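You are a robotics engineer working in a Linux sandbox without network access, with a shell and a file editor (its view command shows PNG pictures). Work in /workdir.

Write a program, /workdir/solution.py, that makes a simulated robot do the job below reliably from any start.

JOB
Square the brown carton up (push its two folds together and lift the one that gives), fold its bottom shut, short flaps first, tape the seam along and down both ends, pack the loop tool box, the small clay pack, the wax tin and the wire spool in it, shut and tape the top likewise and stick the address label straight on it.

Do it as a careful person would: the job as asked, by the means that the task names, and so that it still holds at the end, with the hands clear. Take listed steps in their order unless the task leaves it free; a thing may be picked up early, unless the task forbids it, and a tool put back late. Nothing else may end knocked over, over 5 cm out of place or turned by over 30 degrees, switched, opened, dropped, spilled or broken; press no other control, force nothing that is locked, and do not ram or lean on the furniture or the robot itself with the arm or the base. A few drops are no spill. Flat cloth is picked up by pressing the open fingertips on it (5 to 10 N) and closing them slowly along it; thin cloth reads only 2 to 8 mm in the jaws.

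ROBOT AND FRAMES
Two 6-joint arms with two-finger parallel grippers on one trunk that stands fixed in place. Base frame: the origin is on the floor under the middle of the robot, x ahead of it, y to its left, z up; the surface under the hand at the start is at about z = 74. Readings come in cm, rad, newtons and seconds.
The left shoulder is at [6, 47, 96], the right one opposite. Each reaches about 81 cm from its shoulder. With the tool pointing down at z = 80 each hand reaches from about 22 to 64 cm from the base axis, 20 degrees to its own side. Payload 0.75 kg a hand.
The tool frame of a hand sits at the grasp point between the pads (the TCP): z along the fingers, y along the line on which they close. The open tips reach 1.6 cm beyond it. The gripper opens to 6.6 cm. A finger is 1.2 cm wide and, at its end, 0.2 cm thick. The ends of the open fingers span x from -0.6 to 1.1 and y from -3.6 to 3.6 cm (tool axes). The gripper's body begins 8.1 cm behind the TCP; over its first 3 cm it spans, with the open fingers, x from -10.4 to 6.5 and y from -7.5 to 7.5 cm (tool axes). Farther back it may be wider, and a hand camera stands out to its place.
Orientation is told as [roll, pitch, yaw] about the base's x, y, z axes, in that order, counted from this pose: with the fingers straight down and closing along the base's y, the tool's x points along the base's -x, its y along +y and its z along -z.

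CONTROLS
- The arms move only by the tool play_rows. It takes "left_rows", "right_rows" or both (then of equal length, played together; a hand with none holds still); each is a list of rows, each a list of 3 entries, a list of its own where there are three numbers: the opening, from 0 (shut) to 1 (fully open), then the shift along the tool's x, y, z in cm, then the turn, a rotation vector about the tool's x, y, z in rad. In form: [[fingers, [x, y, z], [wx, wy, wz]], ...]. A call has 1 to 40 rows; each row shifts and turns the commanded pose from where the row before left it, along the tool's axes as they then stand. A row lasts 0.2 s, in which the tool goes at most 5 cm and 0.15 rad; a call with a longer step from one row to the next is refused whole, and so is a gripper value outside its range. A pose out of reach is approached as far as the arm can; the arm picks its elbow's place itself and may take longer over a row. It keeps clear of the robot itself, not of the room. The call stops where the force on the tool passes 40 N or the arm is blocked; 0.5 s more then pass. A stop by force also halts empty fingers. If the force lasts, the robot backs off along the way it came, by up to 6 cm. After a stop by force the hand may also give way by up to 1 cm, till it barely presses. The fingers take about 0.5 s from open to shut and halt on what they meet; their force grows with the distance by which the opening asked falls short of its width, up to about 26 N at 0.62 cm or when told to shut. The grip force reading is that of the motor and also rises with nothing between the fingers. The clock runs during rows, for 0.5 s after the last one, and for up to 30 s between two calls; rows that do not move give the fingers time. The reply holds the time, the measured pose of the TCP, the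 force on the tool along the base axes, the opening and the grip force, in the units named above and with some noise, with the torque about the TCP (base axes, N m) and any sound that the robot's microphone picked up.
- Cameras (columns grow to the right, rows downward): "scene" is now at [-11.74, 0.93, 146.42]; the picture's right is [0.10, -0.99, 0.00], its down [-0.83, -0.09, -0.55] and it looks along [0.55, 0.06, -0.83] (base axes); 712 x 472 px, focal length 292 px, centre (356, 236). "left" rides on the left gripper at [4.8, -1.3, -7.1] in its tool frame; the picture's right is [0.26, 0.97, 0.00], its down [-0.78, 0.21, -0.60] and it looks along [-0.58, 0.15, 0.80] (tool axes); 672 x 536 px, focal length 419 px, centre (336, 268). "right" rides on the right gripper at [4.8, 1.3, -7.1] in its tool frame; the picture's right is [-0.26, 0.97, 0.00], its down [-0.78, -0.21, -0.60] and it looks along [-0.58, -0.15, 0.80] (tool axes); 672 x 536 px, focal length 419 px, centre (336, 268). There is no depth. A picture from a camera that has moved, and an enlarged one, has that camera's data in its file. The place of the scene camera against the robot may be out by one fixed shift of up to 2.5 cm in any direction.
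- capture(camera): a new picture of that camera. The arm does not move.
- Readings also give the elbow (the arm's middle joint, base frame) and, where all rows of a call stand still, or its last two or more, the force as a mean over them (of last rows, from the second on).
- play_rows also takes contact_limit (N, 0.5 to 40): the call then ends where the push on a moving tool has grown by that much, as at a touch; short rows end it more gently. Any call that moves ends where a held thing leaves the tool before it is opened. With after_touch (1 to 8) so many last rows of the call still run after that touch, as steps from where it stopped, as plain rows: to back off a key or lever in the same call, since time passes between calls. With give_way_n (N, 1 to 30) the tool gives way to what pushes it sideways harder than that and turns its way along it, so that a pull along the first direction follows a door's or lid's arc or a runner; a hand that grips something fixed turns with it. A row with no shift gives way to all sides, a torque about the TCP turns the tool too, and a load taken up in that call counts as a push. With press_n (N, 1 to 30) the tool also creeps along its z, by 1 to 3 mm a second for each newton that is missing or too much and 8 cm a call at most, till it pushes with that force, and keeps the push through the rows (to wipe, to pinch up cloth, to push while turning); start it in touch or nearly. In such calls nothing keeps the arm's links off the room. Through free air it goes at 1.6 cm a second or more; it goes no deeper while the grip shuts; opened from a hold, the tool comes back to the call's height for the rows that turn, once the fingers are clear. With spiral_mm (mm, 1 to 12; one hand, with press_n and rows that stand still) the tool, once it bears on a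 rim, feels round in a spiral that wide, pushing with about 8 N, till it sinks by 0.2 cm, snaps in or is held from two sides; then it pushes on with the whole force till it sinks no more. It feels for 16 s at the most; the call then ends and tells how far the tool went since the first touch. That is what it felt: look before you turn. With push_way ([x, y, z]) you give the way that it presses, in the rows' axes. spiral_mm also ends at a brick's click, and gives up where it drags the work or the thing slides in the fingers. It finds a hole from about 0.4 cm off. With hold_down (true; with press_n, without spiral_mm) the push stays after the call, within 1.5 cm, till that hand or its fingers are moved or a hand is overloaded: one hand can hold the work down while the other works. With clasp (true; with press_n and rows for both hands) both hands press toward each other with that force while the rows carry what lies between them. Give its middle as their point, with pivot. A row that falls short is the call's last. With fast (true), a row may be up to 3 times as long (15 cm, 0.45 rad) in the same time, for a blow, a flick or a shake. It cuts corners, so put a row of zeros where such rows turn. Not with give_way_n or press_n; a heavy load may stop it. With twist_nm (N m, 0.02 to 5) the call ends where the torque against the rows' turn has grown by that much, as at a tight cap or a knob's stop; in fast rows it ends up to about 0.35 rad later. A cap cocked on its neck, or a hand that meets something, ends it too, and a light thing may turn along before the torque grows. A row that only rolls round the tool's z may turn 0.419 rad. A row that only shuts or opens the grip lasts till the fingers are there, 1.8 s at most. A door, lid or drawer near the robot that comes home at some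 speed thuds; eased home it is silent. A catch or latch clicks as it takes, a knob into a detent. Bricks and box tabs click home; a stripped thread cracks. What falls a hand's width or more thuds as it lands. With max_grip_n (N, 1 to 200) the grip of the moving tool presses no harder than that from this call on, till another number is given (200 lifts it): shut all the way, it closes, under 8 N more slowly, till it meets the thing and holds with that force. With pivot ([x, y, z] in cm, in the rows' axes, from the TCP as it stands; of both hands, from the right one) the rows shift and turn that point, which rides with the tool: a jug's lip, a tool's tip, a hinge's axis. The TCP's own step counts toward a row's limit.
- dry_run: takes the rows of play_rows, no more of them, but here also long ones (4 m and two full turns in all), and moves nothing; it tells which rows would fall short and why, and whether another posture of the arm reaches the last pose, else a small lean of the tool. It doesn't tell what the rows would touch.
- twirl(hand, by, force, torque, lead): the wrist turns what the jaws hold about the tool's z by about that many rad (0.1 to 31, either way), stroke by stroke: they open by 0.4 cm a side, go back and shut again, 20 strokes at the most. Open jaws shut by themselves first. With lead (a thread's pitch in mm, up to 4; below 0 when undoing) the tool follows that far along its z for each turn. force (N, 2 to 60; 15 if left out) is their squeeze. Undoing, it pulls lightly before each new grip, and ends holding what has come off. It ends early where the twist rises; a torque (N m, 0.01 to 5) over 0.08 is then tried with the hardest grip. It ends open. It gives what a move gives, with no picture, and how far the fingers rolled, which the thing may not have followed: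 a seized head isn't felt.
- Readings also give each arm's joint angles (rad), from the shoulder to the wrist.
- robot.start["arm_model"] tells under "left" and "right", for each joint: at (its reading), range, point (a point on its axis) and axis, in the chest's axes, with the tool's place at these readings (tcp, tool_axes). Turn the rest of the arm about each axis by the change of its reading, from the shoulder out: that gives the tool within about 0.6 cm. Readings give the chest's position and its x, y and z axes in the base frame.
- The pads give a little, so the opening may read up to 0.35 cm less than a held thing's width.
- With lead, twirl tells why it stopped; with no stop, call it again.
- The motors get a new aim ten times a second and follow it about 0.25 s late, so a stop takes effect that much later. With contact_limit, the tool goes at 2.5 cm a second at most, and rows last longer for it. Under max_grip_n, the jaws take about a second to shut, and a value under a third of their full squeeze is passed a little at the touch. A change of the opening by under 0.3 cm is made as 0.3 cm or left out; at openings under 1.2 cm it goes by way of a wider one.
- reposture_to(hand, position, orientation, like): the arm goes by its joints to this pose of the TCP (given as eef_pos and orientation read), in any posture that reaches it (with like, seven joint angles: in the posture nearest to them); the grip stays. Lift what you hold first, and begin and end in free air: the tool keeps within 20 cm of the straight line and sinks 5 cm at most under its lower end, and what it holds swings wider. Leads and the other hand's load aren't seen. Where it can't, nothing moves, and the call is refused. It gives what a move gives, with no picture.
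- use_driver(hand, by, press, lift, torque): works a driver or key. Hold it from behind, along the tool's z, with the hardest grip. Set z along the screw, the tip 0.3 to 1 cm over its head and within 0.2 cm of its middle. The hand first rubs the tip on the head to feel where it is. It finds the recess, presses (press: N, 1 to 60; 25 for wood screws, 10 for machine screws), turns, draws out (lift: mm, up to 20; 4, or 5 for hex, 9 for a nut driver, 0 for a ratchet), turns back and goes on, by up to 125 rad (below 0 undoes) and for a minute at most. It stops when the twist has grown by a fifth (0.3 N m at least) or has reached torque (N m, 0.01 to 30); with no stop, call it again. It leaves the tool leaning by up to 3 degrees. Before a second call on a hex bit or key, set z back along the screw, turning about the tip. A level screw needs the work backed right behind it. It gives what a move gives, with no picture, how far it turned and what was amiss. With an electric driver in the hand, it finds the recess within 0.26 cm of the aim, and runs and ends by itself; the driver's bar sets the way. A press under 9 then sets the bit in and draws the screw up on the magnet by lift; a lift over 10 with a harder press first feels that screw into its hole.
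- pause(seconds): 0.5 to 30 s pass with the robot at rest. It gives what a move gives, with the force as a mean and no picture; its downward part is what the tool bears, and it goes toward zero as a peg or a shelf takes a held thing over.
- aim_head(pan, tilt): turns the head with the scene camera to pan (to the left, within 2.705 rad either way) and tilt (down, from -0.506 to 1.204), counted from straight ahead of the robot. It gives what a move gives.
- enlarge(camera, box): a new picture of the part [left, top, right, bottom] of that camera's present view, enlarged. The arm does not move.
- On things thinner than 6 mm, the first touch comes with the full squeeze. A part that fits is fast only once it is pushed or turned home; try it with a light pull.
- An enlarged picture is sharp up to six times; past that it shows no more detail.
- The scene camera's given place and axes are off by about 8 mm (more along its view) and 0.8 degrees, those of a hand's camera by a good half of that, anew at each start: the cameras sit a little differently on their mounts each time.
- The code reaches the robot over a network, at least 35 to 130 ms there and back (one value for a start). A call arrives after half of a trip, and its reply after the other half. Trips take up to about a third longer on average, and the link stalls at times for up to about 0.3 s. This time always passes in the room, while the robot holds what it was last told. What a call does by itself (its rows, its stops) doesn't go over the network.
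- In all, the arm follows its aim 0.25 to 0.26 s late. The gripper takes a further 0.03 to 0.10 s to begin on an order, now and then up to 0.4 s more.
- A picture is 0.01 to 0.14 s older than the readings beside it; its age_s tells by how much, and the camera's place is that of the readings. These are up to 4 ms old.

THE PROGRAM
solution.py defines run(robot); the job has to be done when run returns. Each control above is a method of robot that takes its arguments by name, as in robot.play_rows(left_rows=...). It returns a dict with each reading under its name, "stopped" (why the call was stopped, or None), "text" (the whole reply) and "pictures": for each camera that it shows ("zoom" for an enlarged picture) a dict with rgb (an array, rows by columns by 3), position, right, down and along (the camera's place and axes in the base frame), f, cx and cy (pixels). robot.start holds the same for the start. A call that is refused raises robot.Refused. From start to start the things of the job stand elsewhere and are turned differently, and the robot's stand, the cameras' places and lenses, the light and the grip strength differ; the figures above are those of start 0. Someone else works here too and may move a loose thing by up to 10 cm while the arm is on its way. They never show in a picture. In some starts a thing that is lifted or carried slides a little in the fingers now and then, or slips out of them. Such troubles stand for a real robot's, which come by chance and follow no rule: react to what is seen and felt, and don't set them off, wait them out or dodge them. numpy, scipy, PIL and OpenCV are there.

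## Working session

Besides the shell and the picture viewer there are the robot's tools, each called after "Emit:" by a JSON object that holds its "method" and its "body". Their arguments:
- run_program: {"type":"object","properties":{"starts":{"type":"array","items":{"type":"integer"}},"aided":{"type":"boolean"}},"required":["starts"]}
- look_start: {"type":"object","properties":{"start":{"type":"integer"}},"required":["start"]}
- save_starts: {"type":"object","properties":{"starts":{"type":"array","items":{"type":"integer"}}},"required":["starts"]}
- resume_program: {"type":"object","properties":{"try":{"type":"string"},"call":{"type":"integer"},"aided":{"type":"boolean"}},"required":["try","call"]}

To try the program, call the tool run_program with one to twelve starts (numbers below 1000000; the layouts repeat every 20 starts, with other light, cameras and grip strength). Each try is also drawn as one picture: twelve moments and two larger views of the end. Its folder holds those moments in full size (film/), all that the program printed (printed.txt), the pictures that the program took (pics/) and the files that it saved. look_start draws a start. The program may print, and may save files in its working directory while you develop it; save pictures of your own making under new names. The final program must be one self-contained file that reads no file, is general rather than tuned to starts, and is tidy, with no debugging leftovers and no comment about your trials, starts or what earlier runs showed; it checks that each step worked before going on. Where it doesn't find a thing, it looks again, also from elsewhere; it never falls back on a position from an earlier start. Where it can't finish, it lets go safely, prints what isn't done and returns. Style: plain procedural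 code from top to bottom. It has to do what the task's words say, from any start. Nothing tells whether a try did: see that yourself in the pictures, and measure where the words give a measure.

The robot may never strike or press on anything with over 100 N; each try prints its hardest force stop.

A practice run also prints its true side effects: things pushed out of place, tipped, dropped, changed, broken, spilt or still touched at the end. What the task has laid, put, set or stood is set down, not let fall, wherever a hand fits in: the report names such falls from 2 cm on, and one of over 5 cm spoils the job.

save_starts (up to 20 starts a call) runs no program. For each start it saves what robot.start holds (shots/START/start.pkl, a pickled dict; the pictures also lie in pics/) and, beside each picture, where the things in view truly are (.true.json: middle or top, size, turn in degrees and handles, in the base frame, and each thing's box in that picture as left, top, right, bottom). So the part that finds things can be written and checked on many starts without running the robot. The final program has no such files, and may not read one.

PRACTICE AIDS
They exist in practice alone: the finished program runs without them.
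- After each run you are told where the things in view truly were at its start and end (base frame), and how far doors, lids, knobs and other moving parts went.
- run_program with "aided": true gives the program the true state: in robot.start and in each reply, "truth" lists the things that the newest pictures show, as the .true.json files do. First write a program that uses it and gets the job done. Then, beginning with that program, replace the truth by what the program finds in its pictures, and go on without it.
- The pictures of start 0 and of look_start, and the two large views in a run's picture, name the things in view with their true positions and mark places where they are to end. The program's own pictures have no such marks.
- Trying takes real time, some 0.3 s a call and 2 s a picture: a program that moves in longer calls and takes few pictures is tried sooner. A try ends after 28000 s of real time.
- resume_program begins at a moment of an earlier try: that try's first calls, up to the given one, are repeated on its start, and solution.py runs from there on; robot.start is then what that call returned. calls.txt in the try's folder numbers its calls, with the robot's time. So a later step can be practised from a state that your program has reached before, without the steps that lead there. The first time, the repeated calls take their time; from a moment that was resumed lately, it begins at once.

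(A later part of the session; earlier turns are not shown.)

View /workdir/v/m0.png

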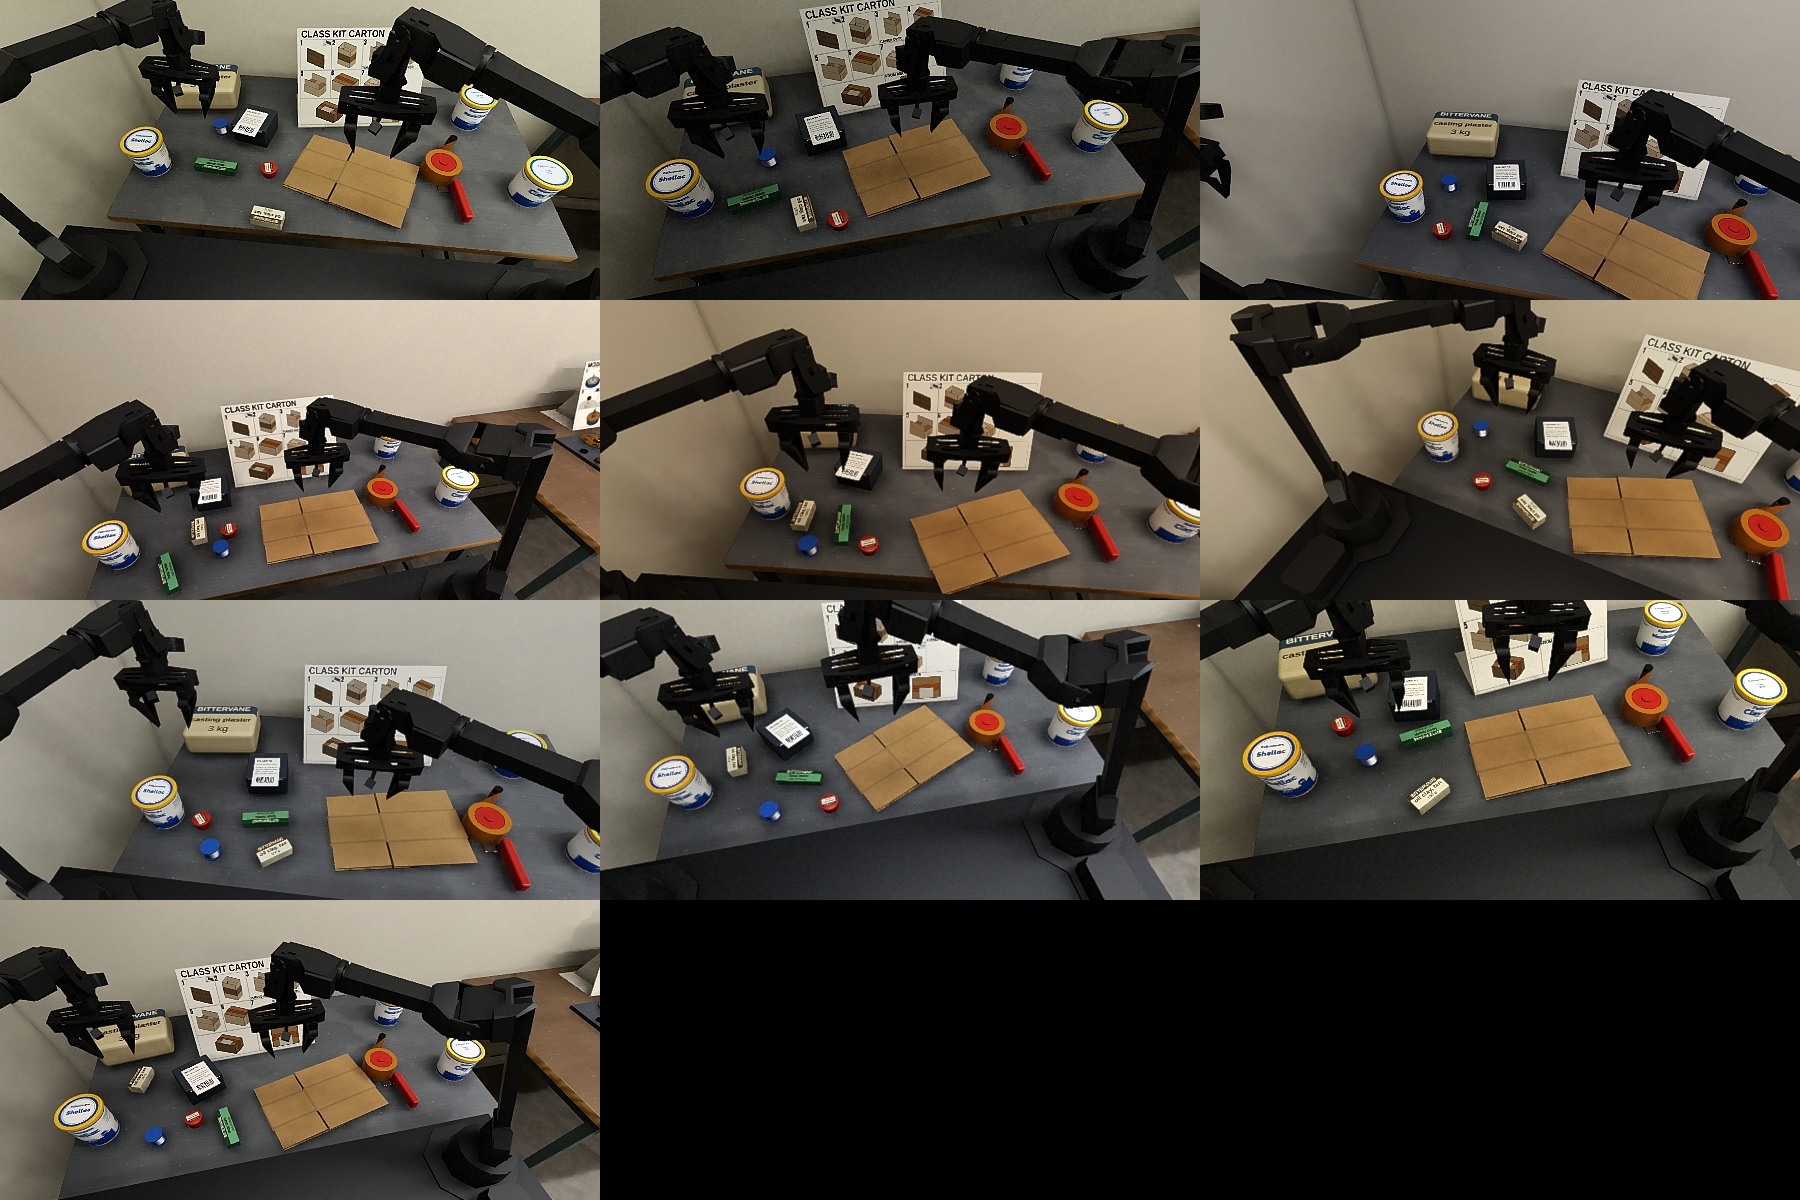

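View /workdir/v/m1.png

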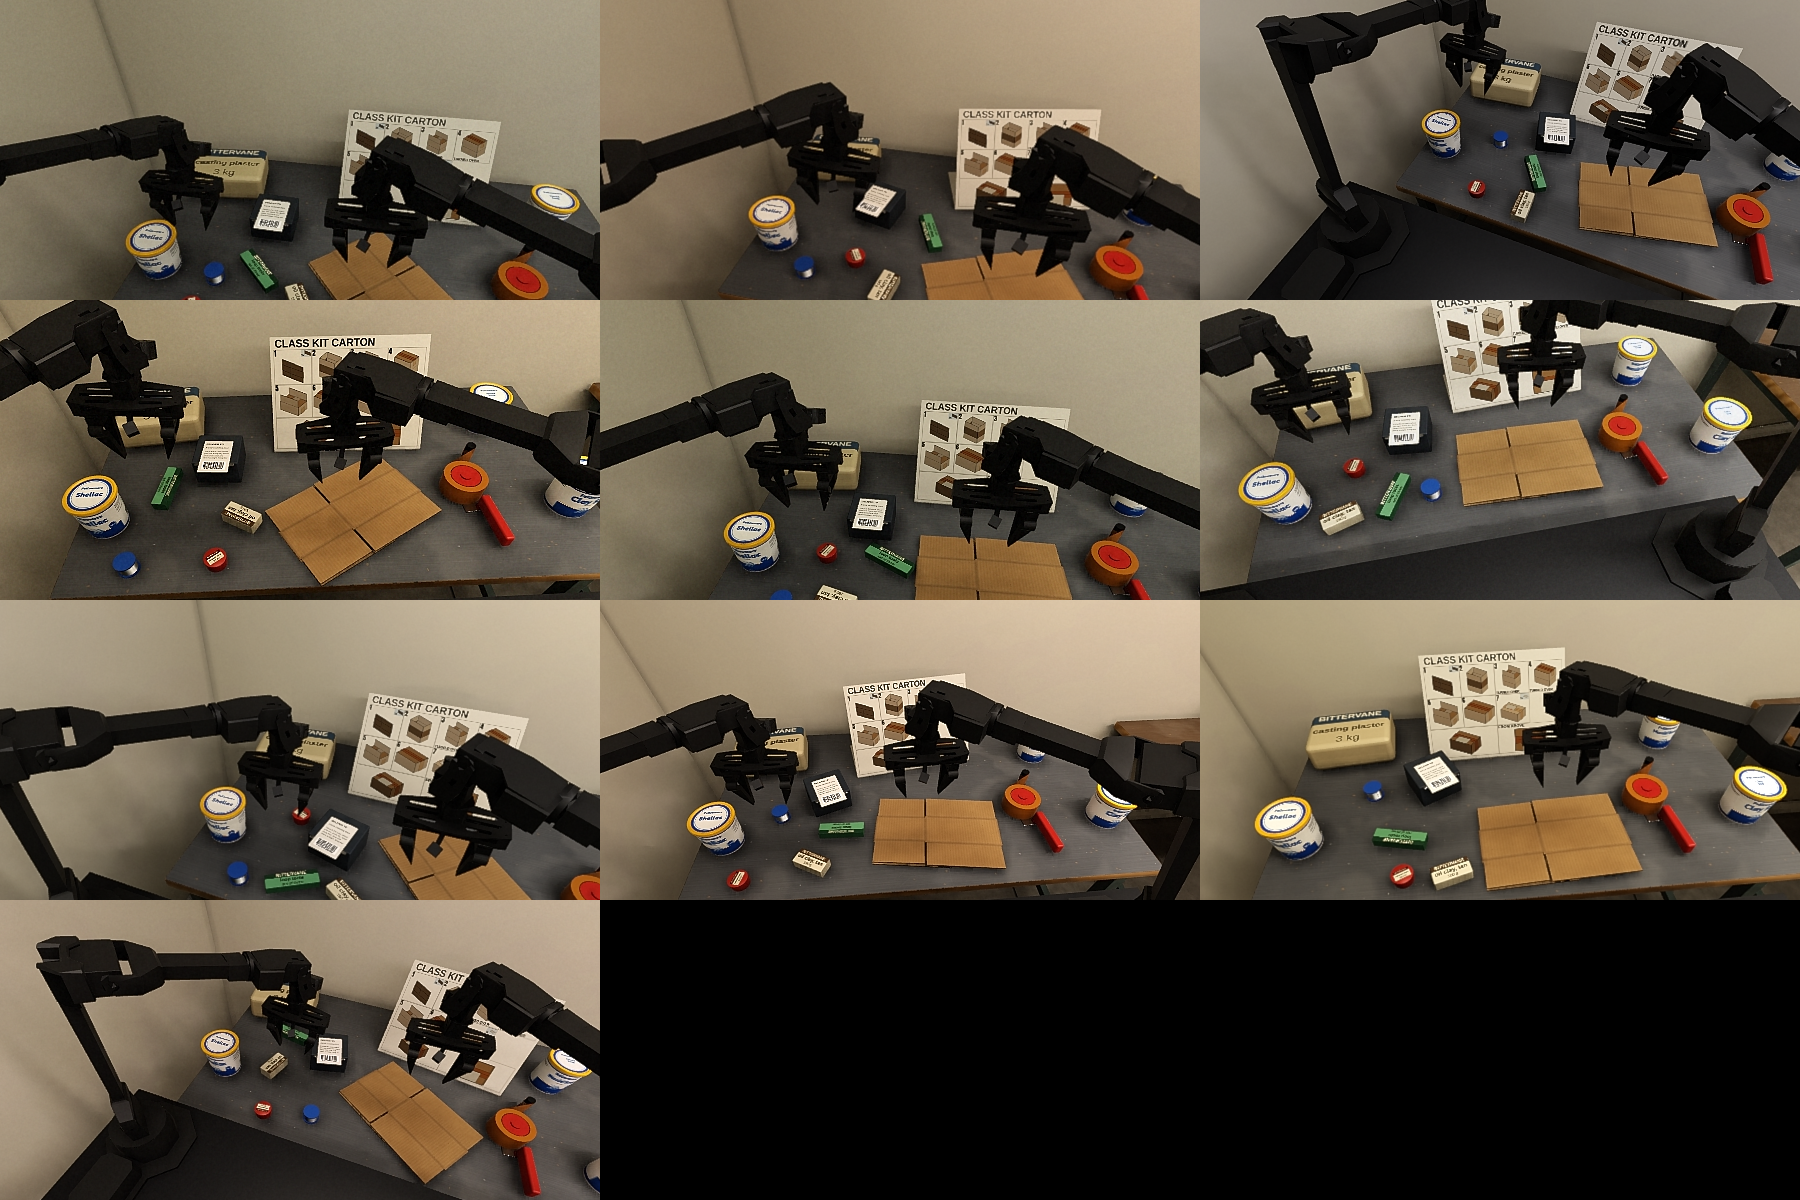

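```bash
cd /workdir; mkdir -p dev; cat > dev/base0.py <<'EOF'
import numpy as np, cv2, time
from scipy.spatial.transform import Rotation as Rot
R0=np.diag([-1.,1,-1])
def ori2R(o): return Rot.from_euler('xyz',o).as_matrix()@R0
def R2ori(R): return Rot.from_matrix(R@R0.T).as_euler('xyz')
def proj(pic,P):
    d=np.asarray(P,float)-pic['position']
    z=d@pic['along']
    return np.stack([pic['cx']+pic['f']*(d@pic['right'])/z,pic['cy']+pic['f']*(d@pic['down'])/z],-1)
EOF
cat dev/base0.py > solution.py; cat >> solution.py <<'EOF'
import os,sys
def run(robot):
    print(os.getcwd(), sys.version, [a for a in dir(robot) if not a.startswith('_')])
    r=robot.reposture_to(hand='right',position=[30,-55,115],orientation=[0,0,0]); print(r['text'])
    r=robot.reposture_to(hand='left',position=[30,55,115],orientation=[0,0,0]); print(r['text'])
    r=robot.aim_head(pan=0,tilt=0.8); print(r['text'], r['pictures'].keys())
    r=robot.capture(camera='scene'); pic=r['pictures']['scene']; print(r['text'])
    for P,h in [((75,-12,88),60),((45,-42,76),70),((45,-10,75),80),((61,23,79),35)]:
        u,v=proj(pic,P)
        r=robot.enlarge(camera='scene',box=[int(u-h*1.3),int(v-h),int(u+h*1.3),int(v+h)])
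        z=r['pictures']['zoom']; print(r['text'],z['rgb'].shape,z['f'],z['cx'],z['cy'])
    print(r.get('truth'))
EOF
```

```text
(no output)
```

Emit:
{"method": "run_program", "body": {"starts": [0], "aided": true}}

```text
start 0: the program ran to its end; ended at 5 s after 8 calls; force stops 0; side effects: none; picture: runs/003_start0/film.png
truly, at the start (base frame, cm): loop tool box middle [46.4, 32.8, 75.2], turned 85.0 degrees; brown carton inside top [46.0, -1.6, 81.8], turned -110.0 degrees; small clay pack middle [29.3, 13.8, 75.6], turned 82.0 degrees; wax tin middle [46.7, 15.9, 75.3], turned -165.0 degrees; wire spool middle [64.1, 35.3, 75.7], turned 173.0 degrees; address label middle [60.9, 23.7, 81.5], turned -104.0 degrees; lid middle [46.0, 52.5, 84.6], turned -90.0 degrees; shellac tub middle [46.0, 52.5, 79.4], turned -90.0 degrees; brown carton back bottom flap middle [36.8, -14.3, 75.1], turned to 0.0 degrees (shut 90.0, open 0.0); label feeder middle [63.5, 23.1, 77.7], turned -104.0 degrees; brown carton front bottom flap middle [41.8, -0.2, 74.2], turned to 0.0 degrees (shut 90.0, open 0.0); brown carton back wall middle [45.0, -17.2, 75.1], turned to 178.0 degrees (shut 90.0, open 0.0); brown carton left bottom flap middle [43.4, 3.0, 74.8], turned to 0.0 degrees (shut 90.0, open 0.0); brown carton left wall middle [51.1, 0.3, 74.8], turned to 2.0 degrees (shut 90.0, open 0.0); brown carton back top flap middle [53.1, -20.1, 75.1], turned to 0.0 degrees (shut 90.0, open 0.0); brown carton front top flap middle [58.1, -5.9, 74.2], turned to 0.0 degrees (shut 90.0, open 0.0)
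truly, at the end (base frame, cm): brown carton middle [50.0, -3.0, 74.2], turned -110.0 degrees; loop tool box middle [46.4, 32.8, 75.2], turned 85.0 degrees; brown carton inside top [46.0, -1.6, 81.8], turned -110.0 degrees; small clay pack middle [29.3, 13.8, 75.6], turned 82.0 degrees; wax tin middle [46.7, 15.9, 75.3], turned -165.0 degrees; wire spool middle [64.1, 35.3, 75.7], turned 173.0 degrees; address label middle [60.9, 23.7, 81.5], turned -104.0 degrees; lid middle [46.0, 52.5, 84.6], turned -90.0 degrees; lid middle [46.0, -62.0, 84.6], turned -90.0 degrees; shellac tub middle [46.0, 52.5, 79.4], turned -90.0 degrees; clay slip tub middle [46.0, -62.0, 79.4], turned -90.0 degrees
truly, parts that move: brown carton back bottom flap turns from 90 (shut) to 0 (open) degrees: 0 at the start, 0 to 0 on the way, 0 at the end; brown carton front bottom flap turns from 90 (shut) to 0 (open) degrees: 0 at the start, 0 to 0 on the way, 0 at the end; brown carton back wall turns from 90 (shut) to 0 (open) degrees: 178 at the start, 178 to 178 on the way, 178 at the end; brown carton left bottom flap turns from 90 (shut) to 0 (open) degrees: 0 at the start, 0 to 0 on the way, 0 at the end; brown carton left wall turns from 90 (shut) to 0 (open) degrees: 2 at the start, 2 to 2 on the way, 2 at the end; brown carton back top flap turns from 90 (shut) to 0 (open) degrees: 0 at the start, 0 to 0 on the way, 0 at the end; brown carton front top flap turns from 90 (shut) to 0 (open) degrees: 0 at the start, 0 to 0 on the way, 0 at the end
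s: 5.1
left_eef_pos: [30.5, 55.07, 114.33]
left_orientation: [-0.009, 0.025, 0.003]
left_contact_force: [3.9, 0.5, 1.1]
left_wrist_torque: [-0.01, -0.1, 0.0]
left_width: 6.61
left_grasp_force: 0.0
left_joint angles: [-0.319, -0.283, 0.0, 1.59, 0.0, 1.861, -0.316]
left_elbow: [3.51, 46.21, 126.5]
right_eef_pos: [30.47, -55.12, 114.41]
right_orientation: [0.009, 0.019, -0.002]
right_contact_force: [4.1, -1.0, 2.3]
right_wrist_torque: [-0.01, -0.09, 0.01]
right_width: 6.61
right_grasp_force: 0.1
right_joint angles: [-0.321, -0.284, 0.0, 1.588, 0.002, 1.859, -0.319]
right_elbow: [3.42, -46.1, 126.5]
chest position: [0.01, 0.02, 96.01]
chest axes: [[1.0, 0.0, 0.0], [0.0, 1.0, 0.0], [0.0, 0.0, 1.0]]
head pan, tilt: [0.0, 0.799] dict_keys([])
taken
3.93 times; it has an f, cx and cy of its own (472, 712, 3) 1150.2 222.3 452.3
3.37 times; it has an f, cx and cy of its own (472, 712, 3) 985.9 -99.1 121.4
2.95 times; it has an f, cx and cy of its own (472, 712, 3) 862.6 264.6 129.8
6.74 times; it has an f, cx and cy of its own (472, 712, 3) 1971.8 817.9 296.7
[{'name': 'brown carton', 'centre': [50.0, -3.0, 74.2], 'size': [22.0, 9.6, 0.4], 'yaw': -110.0, 'tilt': 0, 'foot_top_z': [74.0, 74.3]}, {'name': 'loop tool box', 'centre': [46.4, 32.8, 75.2], 'size': [13.0, 3.8, 2.4], 'yaw': 85.0, 'tilt': 0, 'foot_top_z': [74.0, 76.4]}, {'name': 'brown carton inside', 'top': [46.0, -1.6, 81.8], 'size': [20.8, 13.8], 'yaw': -110.0}, {'name': 'small clay pack', 'centre': [29.3, 13.8, 75.6], 'size': [9.0, 4.5, 3.2], 'yaw': 82.0, 'tilt': 0, 'foot_top_z': [74.0, 77.2]}, {'name': 'wax tin', 'centre': [46.7, 15.9, 75.3], 'size': [5.1, 5.1, 2.6], 'yaw': -165.0, 'tilt': 0, 'foot_top_z': [74.0, 76.6]}, {'name': 'wire spool', 'centre': [64.1, 35.3, 75.7], 'size': [4.8, 4.8, 3.4], 'yaw': 173.0, 'tilt':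 0, 'foot_top_z': [74.0, 77.4]}, {'name': 'address label', 'centre': [60.9, 23.7, 81.5], 'size': [7.6, 11.4, 0.0], 'yaw': -104.0, 'tilt': 0, 'foot_top_z': [81.4, 81.6]}, {'name': 'lid', 'centre': [46.0, 52.5, 84.6], 'size': [11.8, 11.8, 1.0], 'yaw': -90.0, 'tilt': 0, 'foot_top_z': [84.1, 85.1]}, {'name': 'lid', 'centre': [46.0, -62.0, 84.6], 'size': [11.8, 11.8, 1.0], 'yaw': -90.0, 'tilt': 0, 'foot_top_z': [84.1, 85.1]}, {'name': 'shellac tub', 'centre': [46.0, 52.5, 79.4], 'size': [11.0, 11.0, 10.7], 'yaw': -90.0, 'tilt': 0, 'foot_top_z': [74.0, 84.7]}, {'name': 'clay slip tub', 'centre': [46.0, -62.0, 79.4], 'size': [11.0, 11.0, 10.7], 'yaw': -90.0, 'tilt': 0, 'foot_top_z': [74.0, 84.7]}]
```

```bash
cd /workdir; ls -R runs/003_start0; head -5 runs/003_start0/printed.txt; cat runs/003_start0/calls.txt
```

```text
runs/003_start0:
calls.txt
film
film.png
pics
printed.txt
solution.py

runs/003_start0/film:
00_0s.png
01_0s.png
02_5s.png
03_5s.png
04_5s.png
05_5s.png
06_5s.png
07_5s.png
08_5s.png
09_5s.png
10_5s.png
11_5s.png

runs/003_start0/pics:
000_left.json
000_left.png
000_right.json
000_right.png
000_scene.json
000_scene.png
005_scene.json
005_scene.png
006_zoom.json
006_zoom.png
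007_zoom.json
007_zoom.png
008_zoom.json
008_zoom.png
009_zoom.json
009_zoom.png
/workdir/runs/003_start0 3.13.15 (main, Aug  5 2026, 12:25:43) [GCC 15.3.0] ['Refused', 'start']
time_s: 2.3
left_eef_pos: [40.13, 30.65, 102.23]
left_orientation: [0.007, 0.01, -0.002]
left_contact_force: [-1.4, -0.4, 0.7]
1 2.3 s reposture_to
2 3.9 s reposture_to
3 5.1 s aim_head
4 5.1 s capture
5 5.2 s enlarge
6 5.2 s enlarge
7 5.2 s enlarge
8 5.3 s enlarge
```

View /workdir/runs/003_start0/film.png

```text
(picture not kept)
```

```bash
cd /workdir; python3 -c "
from PIL import Image
W=Image.new('RGB',(1424,944))
for j in range(4):
    W.paste(Image.open(f'runs/003_start0/pics/00{6+j}_zoom.png'),((j%2)*712,(j//2)*472))
W.save('v/a.png')"
```

```text
(no output)
```

View /workdir/v/a.png

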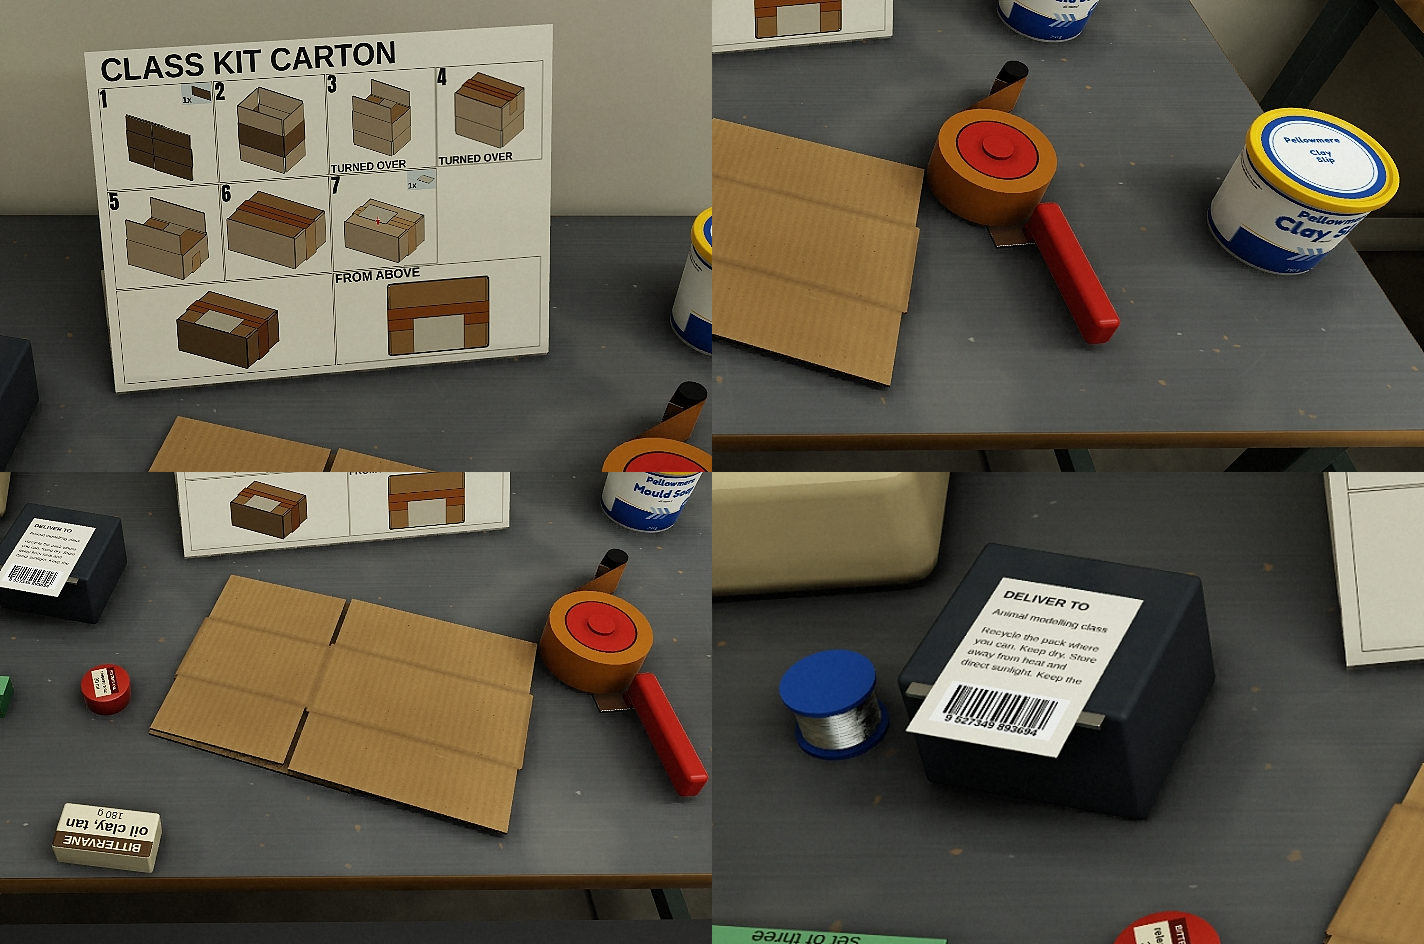

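```bash
cd /workdir; cat > dev/kin.py <<'EOF'
import numpy as np
from scipy.spatial.transform import Rotation as Rot
R0=np.diag([-1.,1,-1])
def rv(v): return Rot.from_rotvec(np.asarray(v,float)).as_matrix()
def rx(a): return rv([a,0,0])
def ry(a): return rv([0,a,0])
def rz(a): return rv([0,0,a])
def ori2R(o): return Rot.from_euler('xyz',o).as_matrix()@R0
def R2ori(R): return Rot.from_matrix(R@R0.T).as_euler('xyz')
SH={'left':np.array([6,47,96.]),'right':np.array([6,-47,96.])}
SG={'left':-1,'right':1}
LO=np.array([-3.054,-1.815,0.035,-3.054,-1.8326,-3.054]); HI=np.array([3.054,1.2217,3.1067,3.054,2.199,3.054])
TL=19.97
def fk(h,q,full=False):
    s=SG[h]
    A=rz(s*q[0])@ry(q[1]); e=SH[h]+A@[6,0,30.]
    B=A@ry(q[2]); w=e+B@[0,0,30.]
    R=B@rz(s*q[3])@ry(q[4])@rz(s*q[5])
    p=w+R[:,2]*TL
    return (p,R,e,w) if full else (p,R)
def ik(h,p,R):
    s=SG[h]; w=np.asarray(p)-R[:,2]*TL-SH[h]
    r=np.hypot(w[0],w[1]); d=np.linalg.norm(w); L1=np.hypot(6,30); a=np.arctan2(6,30)
    c=(d*d-L1*L1-900)/(60*L1)
    if abs(c)>1: return []
    b=np.arccos(c); q1=np.arctan2(r,w[2])-np.arctan2(30*np.sin(b),L1+30*c)-a; q2=b+a
    q0=np.arctan2(w[1],w[0])
    M=(rz(q0)@ry(q1+q2)).T@R
    out=[]
    for k in (1,-1):
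        q4=k*np.arccos(np.clip(M[2,2],-1,1)); q3=np.arctan2(k*M[1,2],k*M[0,2]); q5=np.arctan2(k*M[2,1],-k*M[2,0])
        q=np.array([s*q0,q1,q2,s*q3,q4,s*q5])
        if (q>=LO).all() and (q<=HI).all(): out.append(q)
    return out
if __name__=='__main__':
    import pickle
    for i in range(3):
      d=pickle.load(open(f'/workdir/shots/{i}/start.pkl','rb'))
      for h in SH:
        m=d['arm_model'][h]; q=np.delete(m['at'],2)
        p,R=fk(h,q); print(p-np.array(m['tcp'])-[0,0,96],np.abs(R-np.array(m['tool_axes']).T).max(),np.abs(R-ori2R(d[h+'_orientation'])).max(),ik(h,p,R)[0]-q)
EOF
python3 dev/kin.py
cat > dev/lib0.py <<'EOF'
import sys; sys.path.insert(0,'/workdir/dev')
from kin import *
import cv2,time,pickle
np.set_printoptions(precision=2,suppress=True,linewidth=160)
def proj(pic,P):
    d=np.asarray(P,float)-pic['position']
    z=d@pic['along']
    return np.stack([pic['cx']+pic['f']*(d@pic['right'])/z,pic['cy']+pic['f']*(d@pic['down'])/z],-1)
def frame(z,x):
    z=np.array(z,float); z/=np.linalg.norm(z); x=np.array(x,float); x-=z*(x@z); x/=np.linalg.norm(x)
    return np.stack([x,np.cross(z,x),z],1)
def zoom(robot,pic,P,h,cam='scene'):
    u,v=proj(pic,P); a=pic['rgb'].shape[1]/pic['rgb'].shape[0]
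    return robot.enlarge(camera=cam,box=[int(u-h*a),int(v-h),int(u+h*a),int(v+h)])['pictures']['zoom']
CAM={'left':(np.array([4.8,-1.3,-7.1]),np.array([[.26,.97,0],[-.78,.21,-.6],[-.58,.15,.8]]).T),'right':(np.array([4.8,1.3,-7.1]),np.array([[-.26,.97,0],[-.78,-.21,-.6],[-.58,-.15,.8]]).T)}
def rep(robot,h,p,R):
    r=robot.reposture_to(hand=h,position=list(map(float,p)),orientation=list(map(float,R2ori(R))))
    print(h,np.array(p),np.array(r[h+'_eef_pos'])-p,np.degrees(Rot.from_matrix(ori2R(r[h+'_orientation'])@R.T).as_rotvec()),r[h+'_joint angles'],r[h+'_contact_force'],r['stopped'])
    return r
EOF
cat > solution.py <<'EOF'
import sys; sys.path.insert(0,'/workdir/dev')
from lib0 import *
def look(robot,h,tgt,d,dist,xh):
    d=np.array(d,float); d/=np.linalg.norm(d)
    c,Rc=CAM[h]; u,_,vt=np.linalg.svd(Rc); Rc=u@vt
    Wc=frame(d,xh); R=Wc@Rc.T; p=np.array(tgt)-d*dist-R@c
    print('tips',p+R[:,2]*1.6,ik(h,p,R))
    rep(robot,h,p,R)
    return robot.capture(camera=h)['pictures'][h]
def run(robot):
    rep(robot,'right',[30,-55,115],R0); rep(robot,'left',[30,55,115],R0)
    robot.aim_head(pan=0,tilt=0.8)
    pic=robot.capture(camera='scene')['pictures']['scene']
    zoom(robot,pic,(78,-12,94),39)
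    zoom(robot,pic,(75,-12,82),39)
    zoom(robot,pic,(45,-40,77),45)
    G=np.array([47,-38,77.])
    look(robot,'right',G+[4,0,0],[0,0,-1],30,[0,1,0])
    look(robot,'right',G+[10,0,0],[0,0,-1],24,[0,1,0])
    look(robot,'right',G+[-2,0,0],[0,0,-1],24,[0,1,0])
    look(robot,'right',G+[6,0,0],[0,-.7,-.7],30,[1,0,0])
    rep(robot,'right',[40,-40,105],R0)
    look(robot,'right',G+[6,0,3],[0,.5,-.8],30,[-1,0,0])
    rep(robot,'right',[40,-40,110],R0)
    look(robot,'right',G+[0,0,3],[.6,.0,-.8],30,[0,1,0])
EOF
```

```text
[ 0.03477652 -0.02369605 -0.00021543] 0.0008760664491398746 0.00197639410255104 [ 0.00000000e+00  4.16333634e-17 -6.66133815e-16 -3.30681663e-18
  6.66133815e-16  0.00000000e+00]
[ 0.01232019  0.0423617  -0.01018271] 0.000864262599235254 0.0016771983515672675 [ 2.22044605e-16 -5.55111512e-17  0.00000000e+00  4.33680869e-19
  0.00000000e+00  2.22044605e-16]
[ 0.02421731 -0.02316472 -0.00719206] 0.0008639339813322246 0.001663991147858832 [ 0.00000000e+00 -8.32667268e-17 -6.66133815e-16 -1.66967135e-17
  6.66133815e-16  1.11022302e-16]
[ 0.02299947  0.03420384 -0.01454292] 0.0007669130773938441 0.0013035850661782156 [ 1.11022302e-16 -1.66533454e-16  8.88178420e-16 -3.75133952e-17
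 -6.66133815e-16  2.22044605e-16]
[0.0203414  0.03297881 0.00999734] 0.0009426310508925604 0.0016963161844316503 [ 2.22044605e-16  1.66533454e-16 -4.44089210e-16  2.21177243e-17
  0.00000000e+00  3.33066907e-16]
[ 0.01610005  0.02917383 -0.01554779] 0.0008683163466370225 0.0019783692728446507 [ 0.00000000e+00  7.21644966e-16 -1.33226763e-15 -1.84314369e-17
  6.66133815e-16 -1.11022302e-16]
```

Emit:
{"method": "run_program", "body": {"starts": [0], "aided": true}}

```text
start 0: the program crashed; ended at 5 s after 8 calls; force stops 0; side effects: none; picture: runs/004_start0/film.png
truly, at the start (base frame, cm): loop tool box middle [46.4, 32.8, 75.2], turned 85.0 degrees; brown carton inside top [46.0, -1.6, 81.8], turned -110.0 degrees; small clay pack middle [29.3, 13.8, 75.6], turned 82.0 degrees; wax tin middle [46.7, 15.9, 75.3], turned -165.0 degrees; wire spool middle [64.1, 35.3, 75.7], turned 173.0 degrees; address label middle [60.9, 23.7, 81.5], turned -104.0 degrees; lid middle [46.0, 52.5, 84.6], turned -90.0 degrees; shellac tub middle [46.0, 52.5, 79.4], turned -90.0 degrees; brown carton back bottom flap middle [36.8, -14.3, 75.1], turned to 0.0 degrees (shut 90.0, open 0.0); label feeder middle [63.5, 23.1, 77.7], turned -104.0 degrees; brown carton front bottom flap middle [41.8, -0.2, 74.2], turned to 0.0 degrees (shut 90.0, open 0.0); brown carton back wall middle [45.0, -17.2, 75.1], turned to 178.0 degrees (shut 90.0, open 0.0); brown carton left bottom flap middle [43.4, 3.0, 74.8], turned to 0.0 degrees (shut 90.0, open 0.0); brown carton left wall middle [51.1, 0.3, 74.8], turned to 2.0 degrees (shut 90.0, open 0.0); brown carton back top flap middle [53.1, -20.1, 75.1], turned to 0.0 degrees (shut 90.0, open 0.0); brown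 carton front top flap middle [58.1, -5.9, 74.2], turned to 0.0 degrees (shut 90.0, open 0.0)
truly, at the end (base frame, cm): loop tool box middle [46.4, 32.8, 75.2], turned 85.0 degrees; brown carton inside top [46.0, -1.6, 81.8], turned -110.0 degrees; small clay pack middle [29.3, 13.8, 75.6], turned 82.0 degrees; wax tin middle [46.7, 15.9, 75.3], turned -165.0 degrees; wire spool middle [64.1, 35.3, 75.7], turned 173.0 degrees; address label middle [60.9, 23.7, 81.5], turned -104.0 degrees; lid middle [46.0, 52.5, 84.6], turned -90.0 degrees; lid middle [46.0, -62.0, 84.6], turned -90.0 degrees; shellac tub middle [46.0, 52.5, 79.4], turned -90.0 degrees; clay slip tub middle [46.0, -62.0, 79.4], turned -90.0 degrees
truly, parts that move: brown carton back bottom flap turns from 90 (shut) to 0 (open) degrees: 0 at the start, 0 to 0 on the way, 0 at the end; brown carton front bottom flap turns from 90 (shut) to 0 (open) degrees: 0 at the start, 0 to 0 on the way, 0 at the end; brown carton back wall turns from 90 (shut) to 0 (open) degrees: 178 at the start, 178 to 178 on the way, 178 at the end; brown carton left bottom flap turns from 90 (shut) to 0 (open) degrees: 0 at the start, 0 to 0 on the way, 0 at the end; brown carton left wall turns from 90 (shut) to 0 (open) degrees: 2 at the start, 2 to 2 on the way, 2 at the end; brown carton back top flap turns from 90 (shut) to 0 (open) degrees: 0 at the start, 0 to 0 on the way, 0 at the end; brown carton front top flap turns from 90 (shut) to 0 (open) degrees: 0 at the start, 0 to 0 on the way, 0 at the end
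right [ 30 -55 115] [ 0.58 -0.09 -0.59] [ 0.4   0.97 -0.  ] [-0.318, -0.283, 0.0, 1.587, 0.002, 1.859, -0.318] [4.1, -1.6, 3.6] None
left [ 30  55 115] [ 0.55  0.04 -0.67] [-0.52  1.32  0.18] [-0.316, -0.283, 0.0, 1.59, 0.0, 1.859, -0.314] [3.9, 0.2, 1.3] None
tips [ 49.79 -38.04  97.05] []
Traceback (most recent call last):
  File "solution.py", line 18, in run
    look(robot,'right',G+[4,0,0],[0,0,-1],30,[0,1,0])
    ~~~~^^^^^^^^^^^^^^^^^^^^^^^^^^^^^^^^^^^^^^^^^^^^^
  File "solution.py", line 8, in look
    rep(robot,h,p,R)
    ~~~^^^^^^^^^^^^^
  File "/workdir/dev/lib0.py", line 17, in rep
    r=robot.reposture_to(hand=h,position=list(map(float,p)),orientation=list(map(float,R2ori(R))))
Refused: it found no way there; nothing moved
```

```bash
cd /workdir; cat >> dev/lib0.py <<'EOF'
def look(robot,h,tgt,d,dist,zmin=86):
    d=np.array(d,float); d/=np.linalg.norm(d)
    c,Rc=CAM[h]; u,_,vt=np.linalg.svd(Rc); Rc=u@vt
    best=None
    for a in np.arange(0,6.28,.15):
        Wc=frame(d,[0.3,1,0.1])@rz(a); R=Wc@Rc.T
        R=R@rv(Rc[:,0]*-0.25)
        p=np.array(tgt)-d*dist-R@c
        for q in ik(h,p,R):
            s=min((q-LO).min(),(HI-q).min(),q[2]-.4)-.1*abs(q[3])-.03*abs(q[5])
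            if p[2]>zmin and (best is None or s>best[0]): best=(s,p,R,q)
    if best is None: print('no look'); return
    s,p,R,q=best
    robot.reposture_to(hand=h,position=list(map(float,p)),orientation=list(map(float,R2ori(R))),like=list(map(float,np.insert(q,2,0))))
    return robot.capture(camera=h)['pictures'][h]
EOF
cat > solution.py <<'EOF'
import sys; sys.path.insert(0,'/workdir/dev')
from lib0 import *
def run(robot):
    rep(robot,'right',[30,-55,115],R0); rep(robot,'left',[30,55,115],R0)
    robot.aim_head(pan=0,tilt=0.8)
    G=np.array([46,-38,77.])
    for t,d,dist in [(G+[0,0,0],[0.1,0,-1],34),(G+[12,0,0],[0,0,-1],22),(G+[-2,0,0],[0,0,-1],22),(G+[6,0,0],[0,-.7,-.7],30),(G+[6,0,0],[0,.6,-.7],30),(G+[0,0,0],[.7,.0,-.7],30),(G+[2,0,0],[.5,-.5,-.45],32),(G+[12,0,0],[.5,.5,-.5],30)]:
        rep(robot,'right',[40,-40,110],R0)
        try: look(robot,'right',t,d,dist)
        except robot.Refused as e: print(e)
EOF
```

```text
(no output)
```

Emit:
{"method": "run_program", "body": {"starts": [0], "aided": true}}

```text
start 0: the program ran to its end; ended at 37 s after 27 calls; force stops 0; side effects: none; picture: runs/005_start0/film.png
truly, at the start (base frame, cm): loop tool box middle [46.4, 32.8, 75.2], turned 85.0 degrees; brown carton inside top [46.0, -1.6, 81.8], turned -110.0 degrees; small clay pack middle [29.3, 13.8, 75.6], turned 82.0 degrees; wax tin middle [46.7, 15.9, 75.3], turned -165.0 degrees; wire spool middle [64.1, 35.3, 75.7], turned 173.0 degrees; address label middle [60.9, 23.7, 81.5], turned -104.0 degrees; lid middle [46.0, 52.5, 84.6], turned -90.0 degrees; shellac tub middle [46.0, 52.5, 79.4], turned -90.0 degrees; brown carton back bottom flap middle [36.8, -14.3, 75.1], turned to 0.0 degrees (shut 90.0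, open 0.0); label feeder middle [63.5, 23.1, 77.7], turned -104.0 degrees; brown carton front bottom flap middle [41.8, -0.2, 74.2], turned to 0.0 degrees (shut 90.0, open 0.0); brown carton back wall middle [45.0, -17.2, 75.1], turned to 178.0 degrees (shut 90.0, open 0.0); brown carton left bottom flap middle [43.4, 3.0, 74.8], turned to 0.0 degrees (shut 90.0, open 0.0); brown carton left wall middle [51.1, 0.3, 74.8], turned to 2.0 degrees (shut 90.0, open 0.0); brown carton back top flap middle [53.1, -20.1, 75.1], turned to 0.0 degrees (shut 90.0, open 0.0); brown carton front top flap middle [58.1, -5.9, 74.2], turned to 0.0 degrees (shut 90.0, open 0.0)
truly, at the end (base frame, cm): loop tool box middle [46.4, 32.8, 75.2], turned 85.0 degrees; brown carton inside top [46.0, -1.6, 81.8], turned -110.0 degrees; small clay pack middle [29.3, 13.8, 75.6], turned 82.0 degrees; wax tin middle [46.7, 15.9, 75.3], turned -165.0 degrees; wire spool middle [64.1, 35.3, 75.7], turned 173.0 degrees; address label middle [60.9, 23.7, 81.5], turned -104.0 degrees; lid middle [46.0, -62.0, 84.6], turned -90.0 degrees; clay slip tub middle [46.0, -62.0, 79.4], turned -90.0 degrees; red tape gun middle [48.4, -38.3, 76.9], turned 5.0 degrees; brown carton right top flap middle [51.6, -23.2, 74.4], turned to -0.0 degrees (shut 90.0, open 0.0); lid middle [78.0, -51.0, 84.6], turned -90.0 degrees; mould soap tub middle [78.0, -51.0, 79.4], turned -90.0 degrees; brown carton right wall middle [43.8, -20.5, 74.4], turned to 2.0 degrees (shut 90.0, open 0.0); lid middle [46.0, 52.5, 84.6], turned -90.0 degrees; brown carton back top flap middle [53.1, -20.1, 75.1], turned to 0.0 degrees (shut 90.0, open 0.0); brown carton back wall middle [45.0, -17.2, 75.1], turned to 178.0 degrees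 (shut 90.0, open 0.0)
truly, parts that move: brown carton back bottom flap turns from 90 (shut) to 0 (open) degrees: 0 at the start, 0 to 0 on the way, 0 at the end; brown carton front bottom flap turns from 90 (shut) to 0 (open) degrees: 0 at the start, 0 to 0 on the way, 0 at the end; brown carton back wall turns from 90 (shut) to 0 (open) degrees: 178 at the start, 178 to 178 on the way, 178 at the end; brown carton left bottom flap turns from 90 (shut) to 0 (open) degrees: 0 at the start, 0 to 0 on the way, 0 at the end; brown carton left wall turns from 90 (shut) to 0 (open) degrees: 2 at the start, 2 to 2 on the way, 2 at the end; brown carton back top flap turns from 90 (shut) to 0 (open) degrees: 0 at the start, 0 to 0 on the way, 0 at the end; brown carton front top flap turns from 90 (shut) to 0 (open) degrees: 0 at the start, 0 to 0 on the way, 0 at the end; brown carton right top flap turns from 90 (shut) to 0 (open) degrees: -0 at the start, -0 to -0 on the way, -0 at the end
right [ 30 -55 115] [ 0.58 -0.09 -0.59] [ 0.4   0.97 -0.  ] [-0.318, -0.283, 0.0, 1.587, 0.002, 1.859, -0.318] [4.1, -1.6, 3.6] None
left [ 30  55 115] [ 0.55  0.04 -0.67] [-0.52  1.32  0.18] [-0.316, -0.283, 0.0, 1.59, 0.0, 1.859, -0.314] [3.9, 0.2, 1.3] None
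right [ 40 -40 110] [-0.26 -0.27 -0.44] [-0.17  1.09 -0.11] [0.197, -0.033, 0.0, 1.491, 0.0, 1.703, 0.197] [-6.4, -0.9, -2.9] None
right [ 40 -40 110] [-0.15 -0.1  -0.48] [-0.11  0.69 -0.4 ] [0.201, -0.031, 0.0, 1.492, 0.0, 1.695, 0.208] [-5.0, -1.1, -4.2] None
right [ 40 -40 110] [ 0.33 -0.02 -1.54] [-0.16  2.58 -0.4 ] [0.197, 0.002, 0.0, 1.487, 0.005, 1.696, 0.204] [0.9, -0.4, -3.8] None
right [ 40 -40 110] [ 0.3   0.02 -1.58] [-0.5   2.47 -0.5 ] [0.201, 0.002, 0.0, 1.491, 0.0, 1.695, 0.209] [0.5, -0.4, -3.8] None
right [ 40 -40 110] [ 0.47  0.16 -1.06] [-0.63  1.38 -0.16] [0.208, -0.002, 0.0, 1.477, -0.005, 1.695, 0.209] [6.4, 2.9, 1.8] None
right [ 40 -40 110] [ 0.22  0.01 -1.56] [-0.39  2.52 -0.39] [0.201, -0.002, 0.0, 1.492, 0.002, 1.695, 0.206] [0.6, 0.3, -4.6] None
right [ 40 -40 110] [-0.17  0.03 -0.56] [-0.52  0.52  0.  ] [0.209, -0.033, 0.0, 1.497, -0.007, 1.689, 0.209] [-5.7, 0.1, -3.7] None
right [ 40 -40 110] [ 0.24  0.09 -1.59] [-0.57  2.41  0.01] [0.206, 0.0, 0.0, 1.492, -0.002, 1.693, 0.204] [0.7, -0.3, -2.5] None
```

```bash
cd /workdir; cat > mont.py <<'EOF'
import sys,glob
from PIL import Image,ImageDraw
# usage: mont.py out cols scale files...
out,cols,sc=sys.argv[1],int(sys.argv[2]),float(sys.argv[3]); fs=sys.argv[4:]
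ims=[Image.open(f).convert('RGB') for f in fs]
w=int(max(i.width for i in ims)*sc); h=int(max(i.height for i in ims)*sc)
W=Image.new('RGB',(w*min(cols,len(ims)),h*((len(ims)+cols-1)//cols)))
for j,(f,i) in enumerate(zip(fs,ims)):
    i=i.resize((int(i.width*sc),int(i.height*sc)),Image.LANCZOS); ImageDraw.Draw(i).text((3,3),f.split('/')[-1][:-4],fill=(255,255,0),stroke_width=1,stroke_fill=(0,0,0))
    W.paste(i,((j%cols)*w,(j//cols)*h))
W.save(out)
EOF
ls runs/005_start0/pics; python3 mont.py v/a.png 3 0.9 $(ls runs/005_start0/pics/*_right.png | tail -n +2); python3 mont.py v/b.png 2 1 runs/004_start0/pics/*zoom.png
```

```text
000_left.json
000_left.png
000_right.json
000_right.png
000_scene.json
000_scene.png
007_right.json
007_right.png
011_right.json
011_right.png
015_right.json
015_right.png
018_right.json
018_right.png
022_right.json
022_right.png
026_right.json
026_right.png
029_right.json
029_right.png
033_right.json
033_right.png
```

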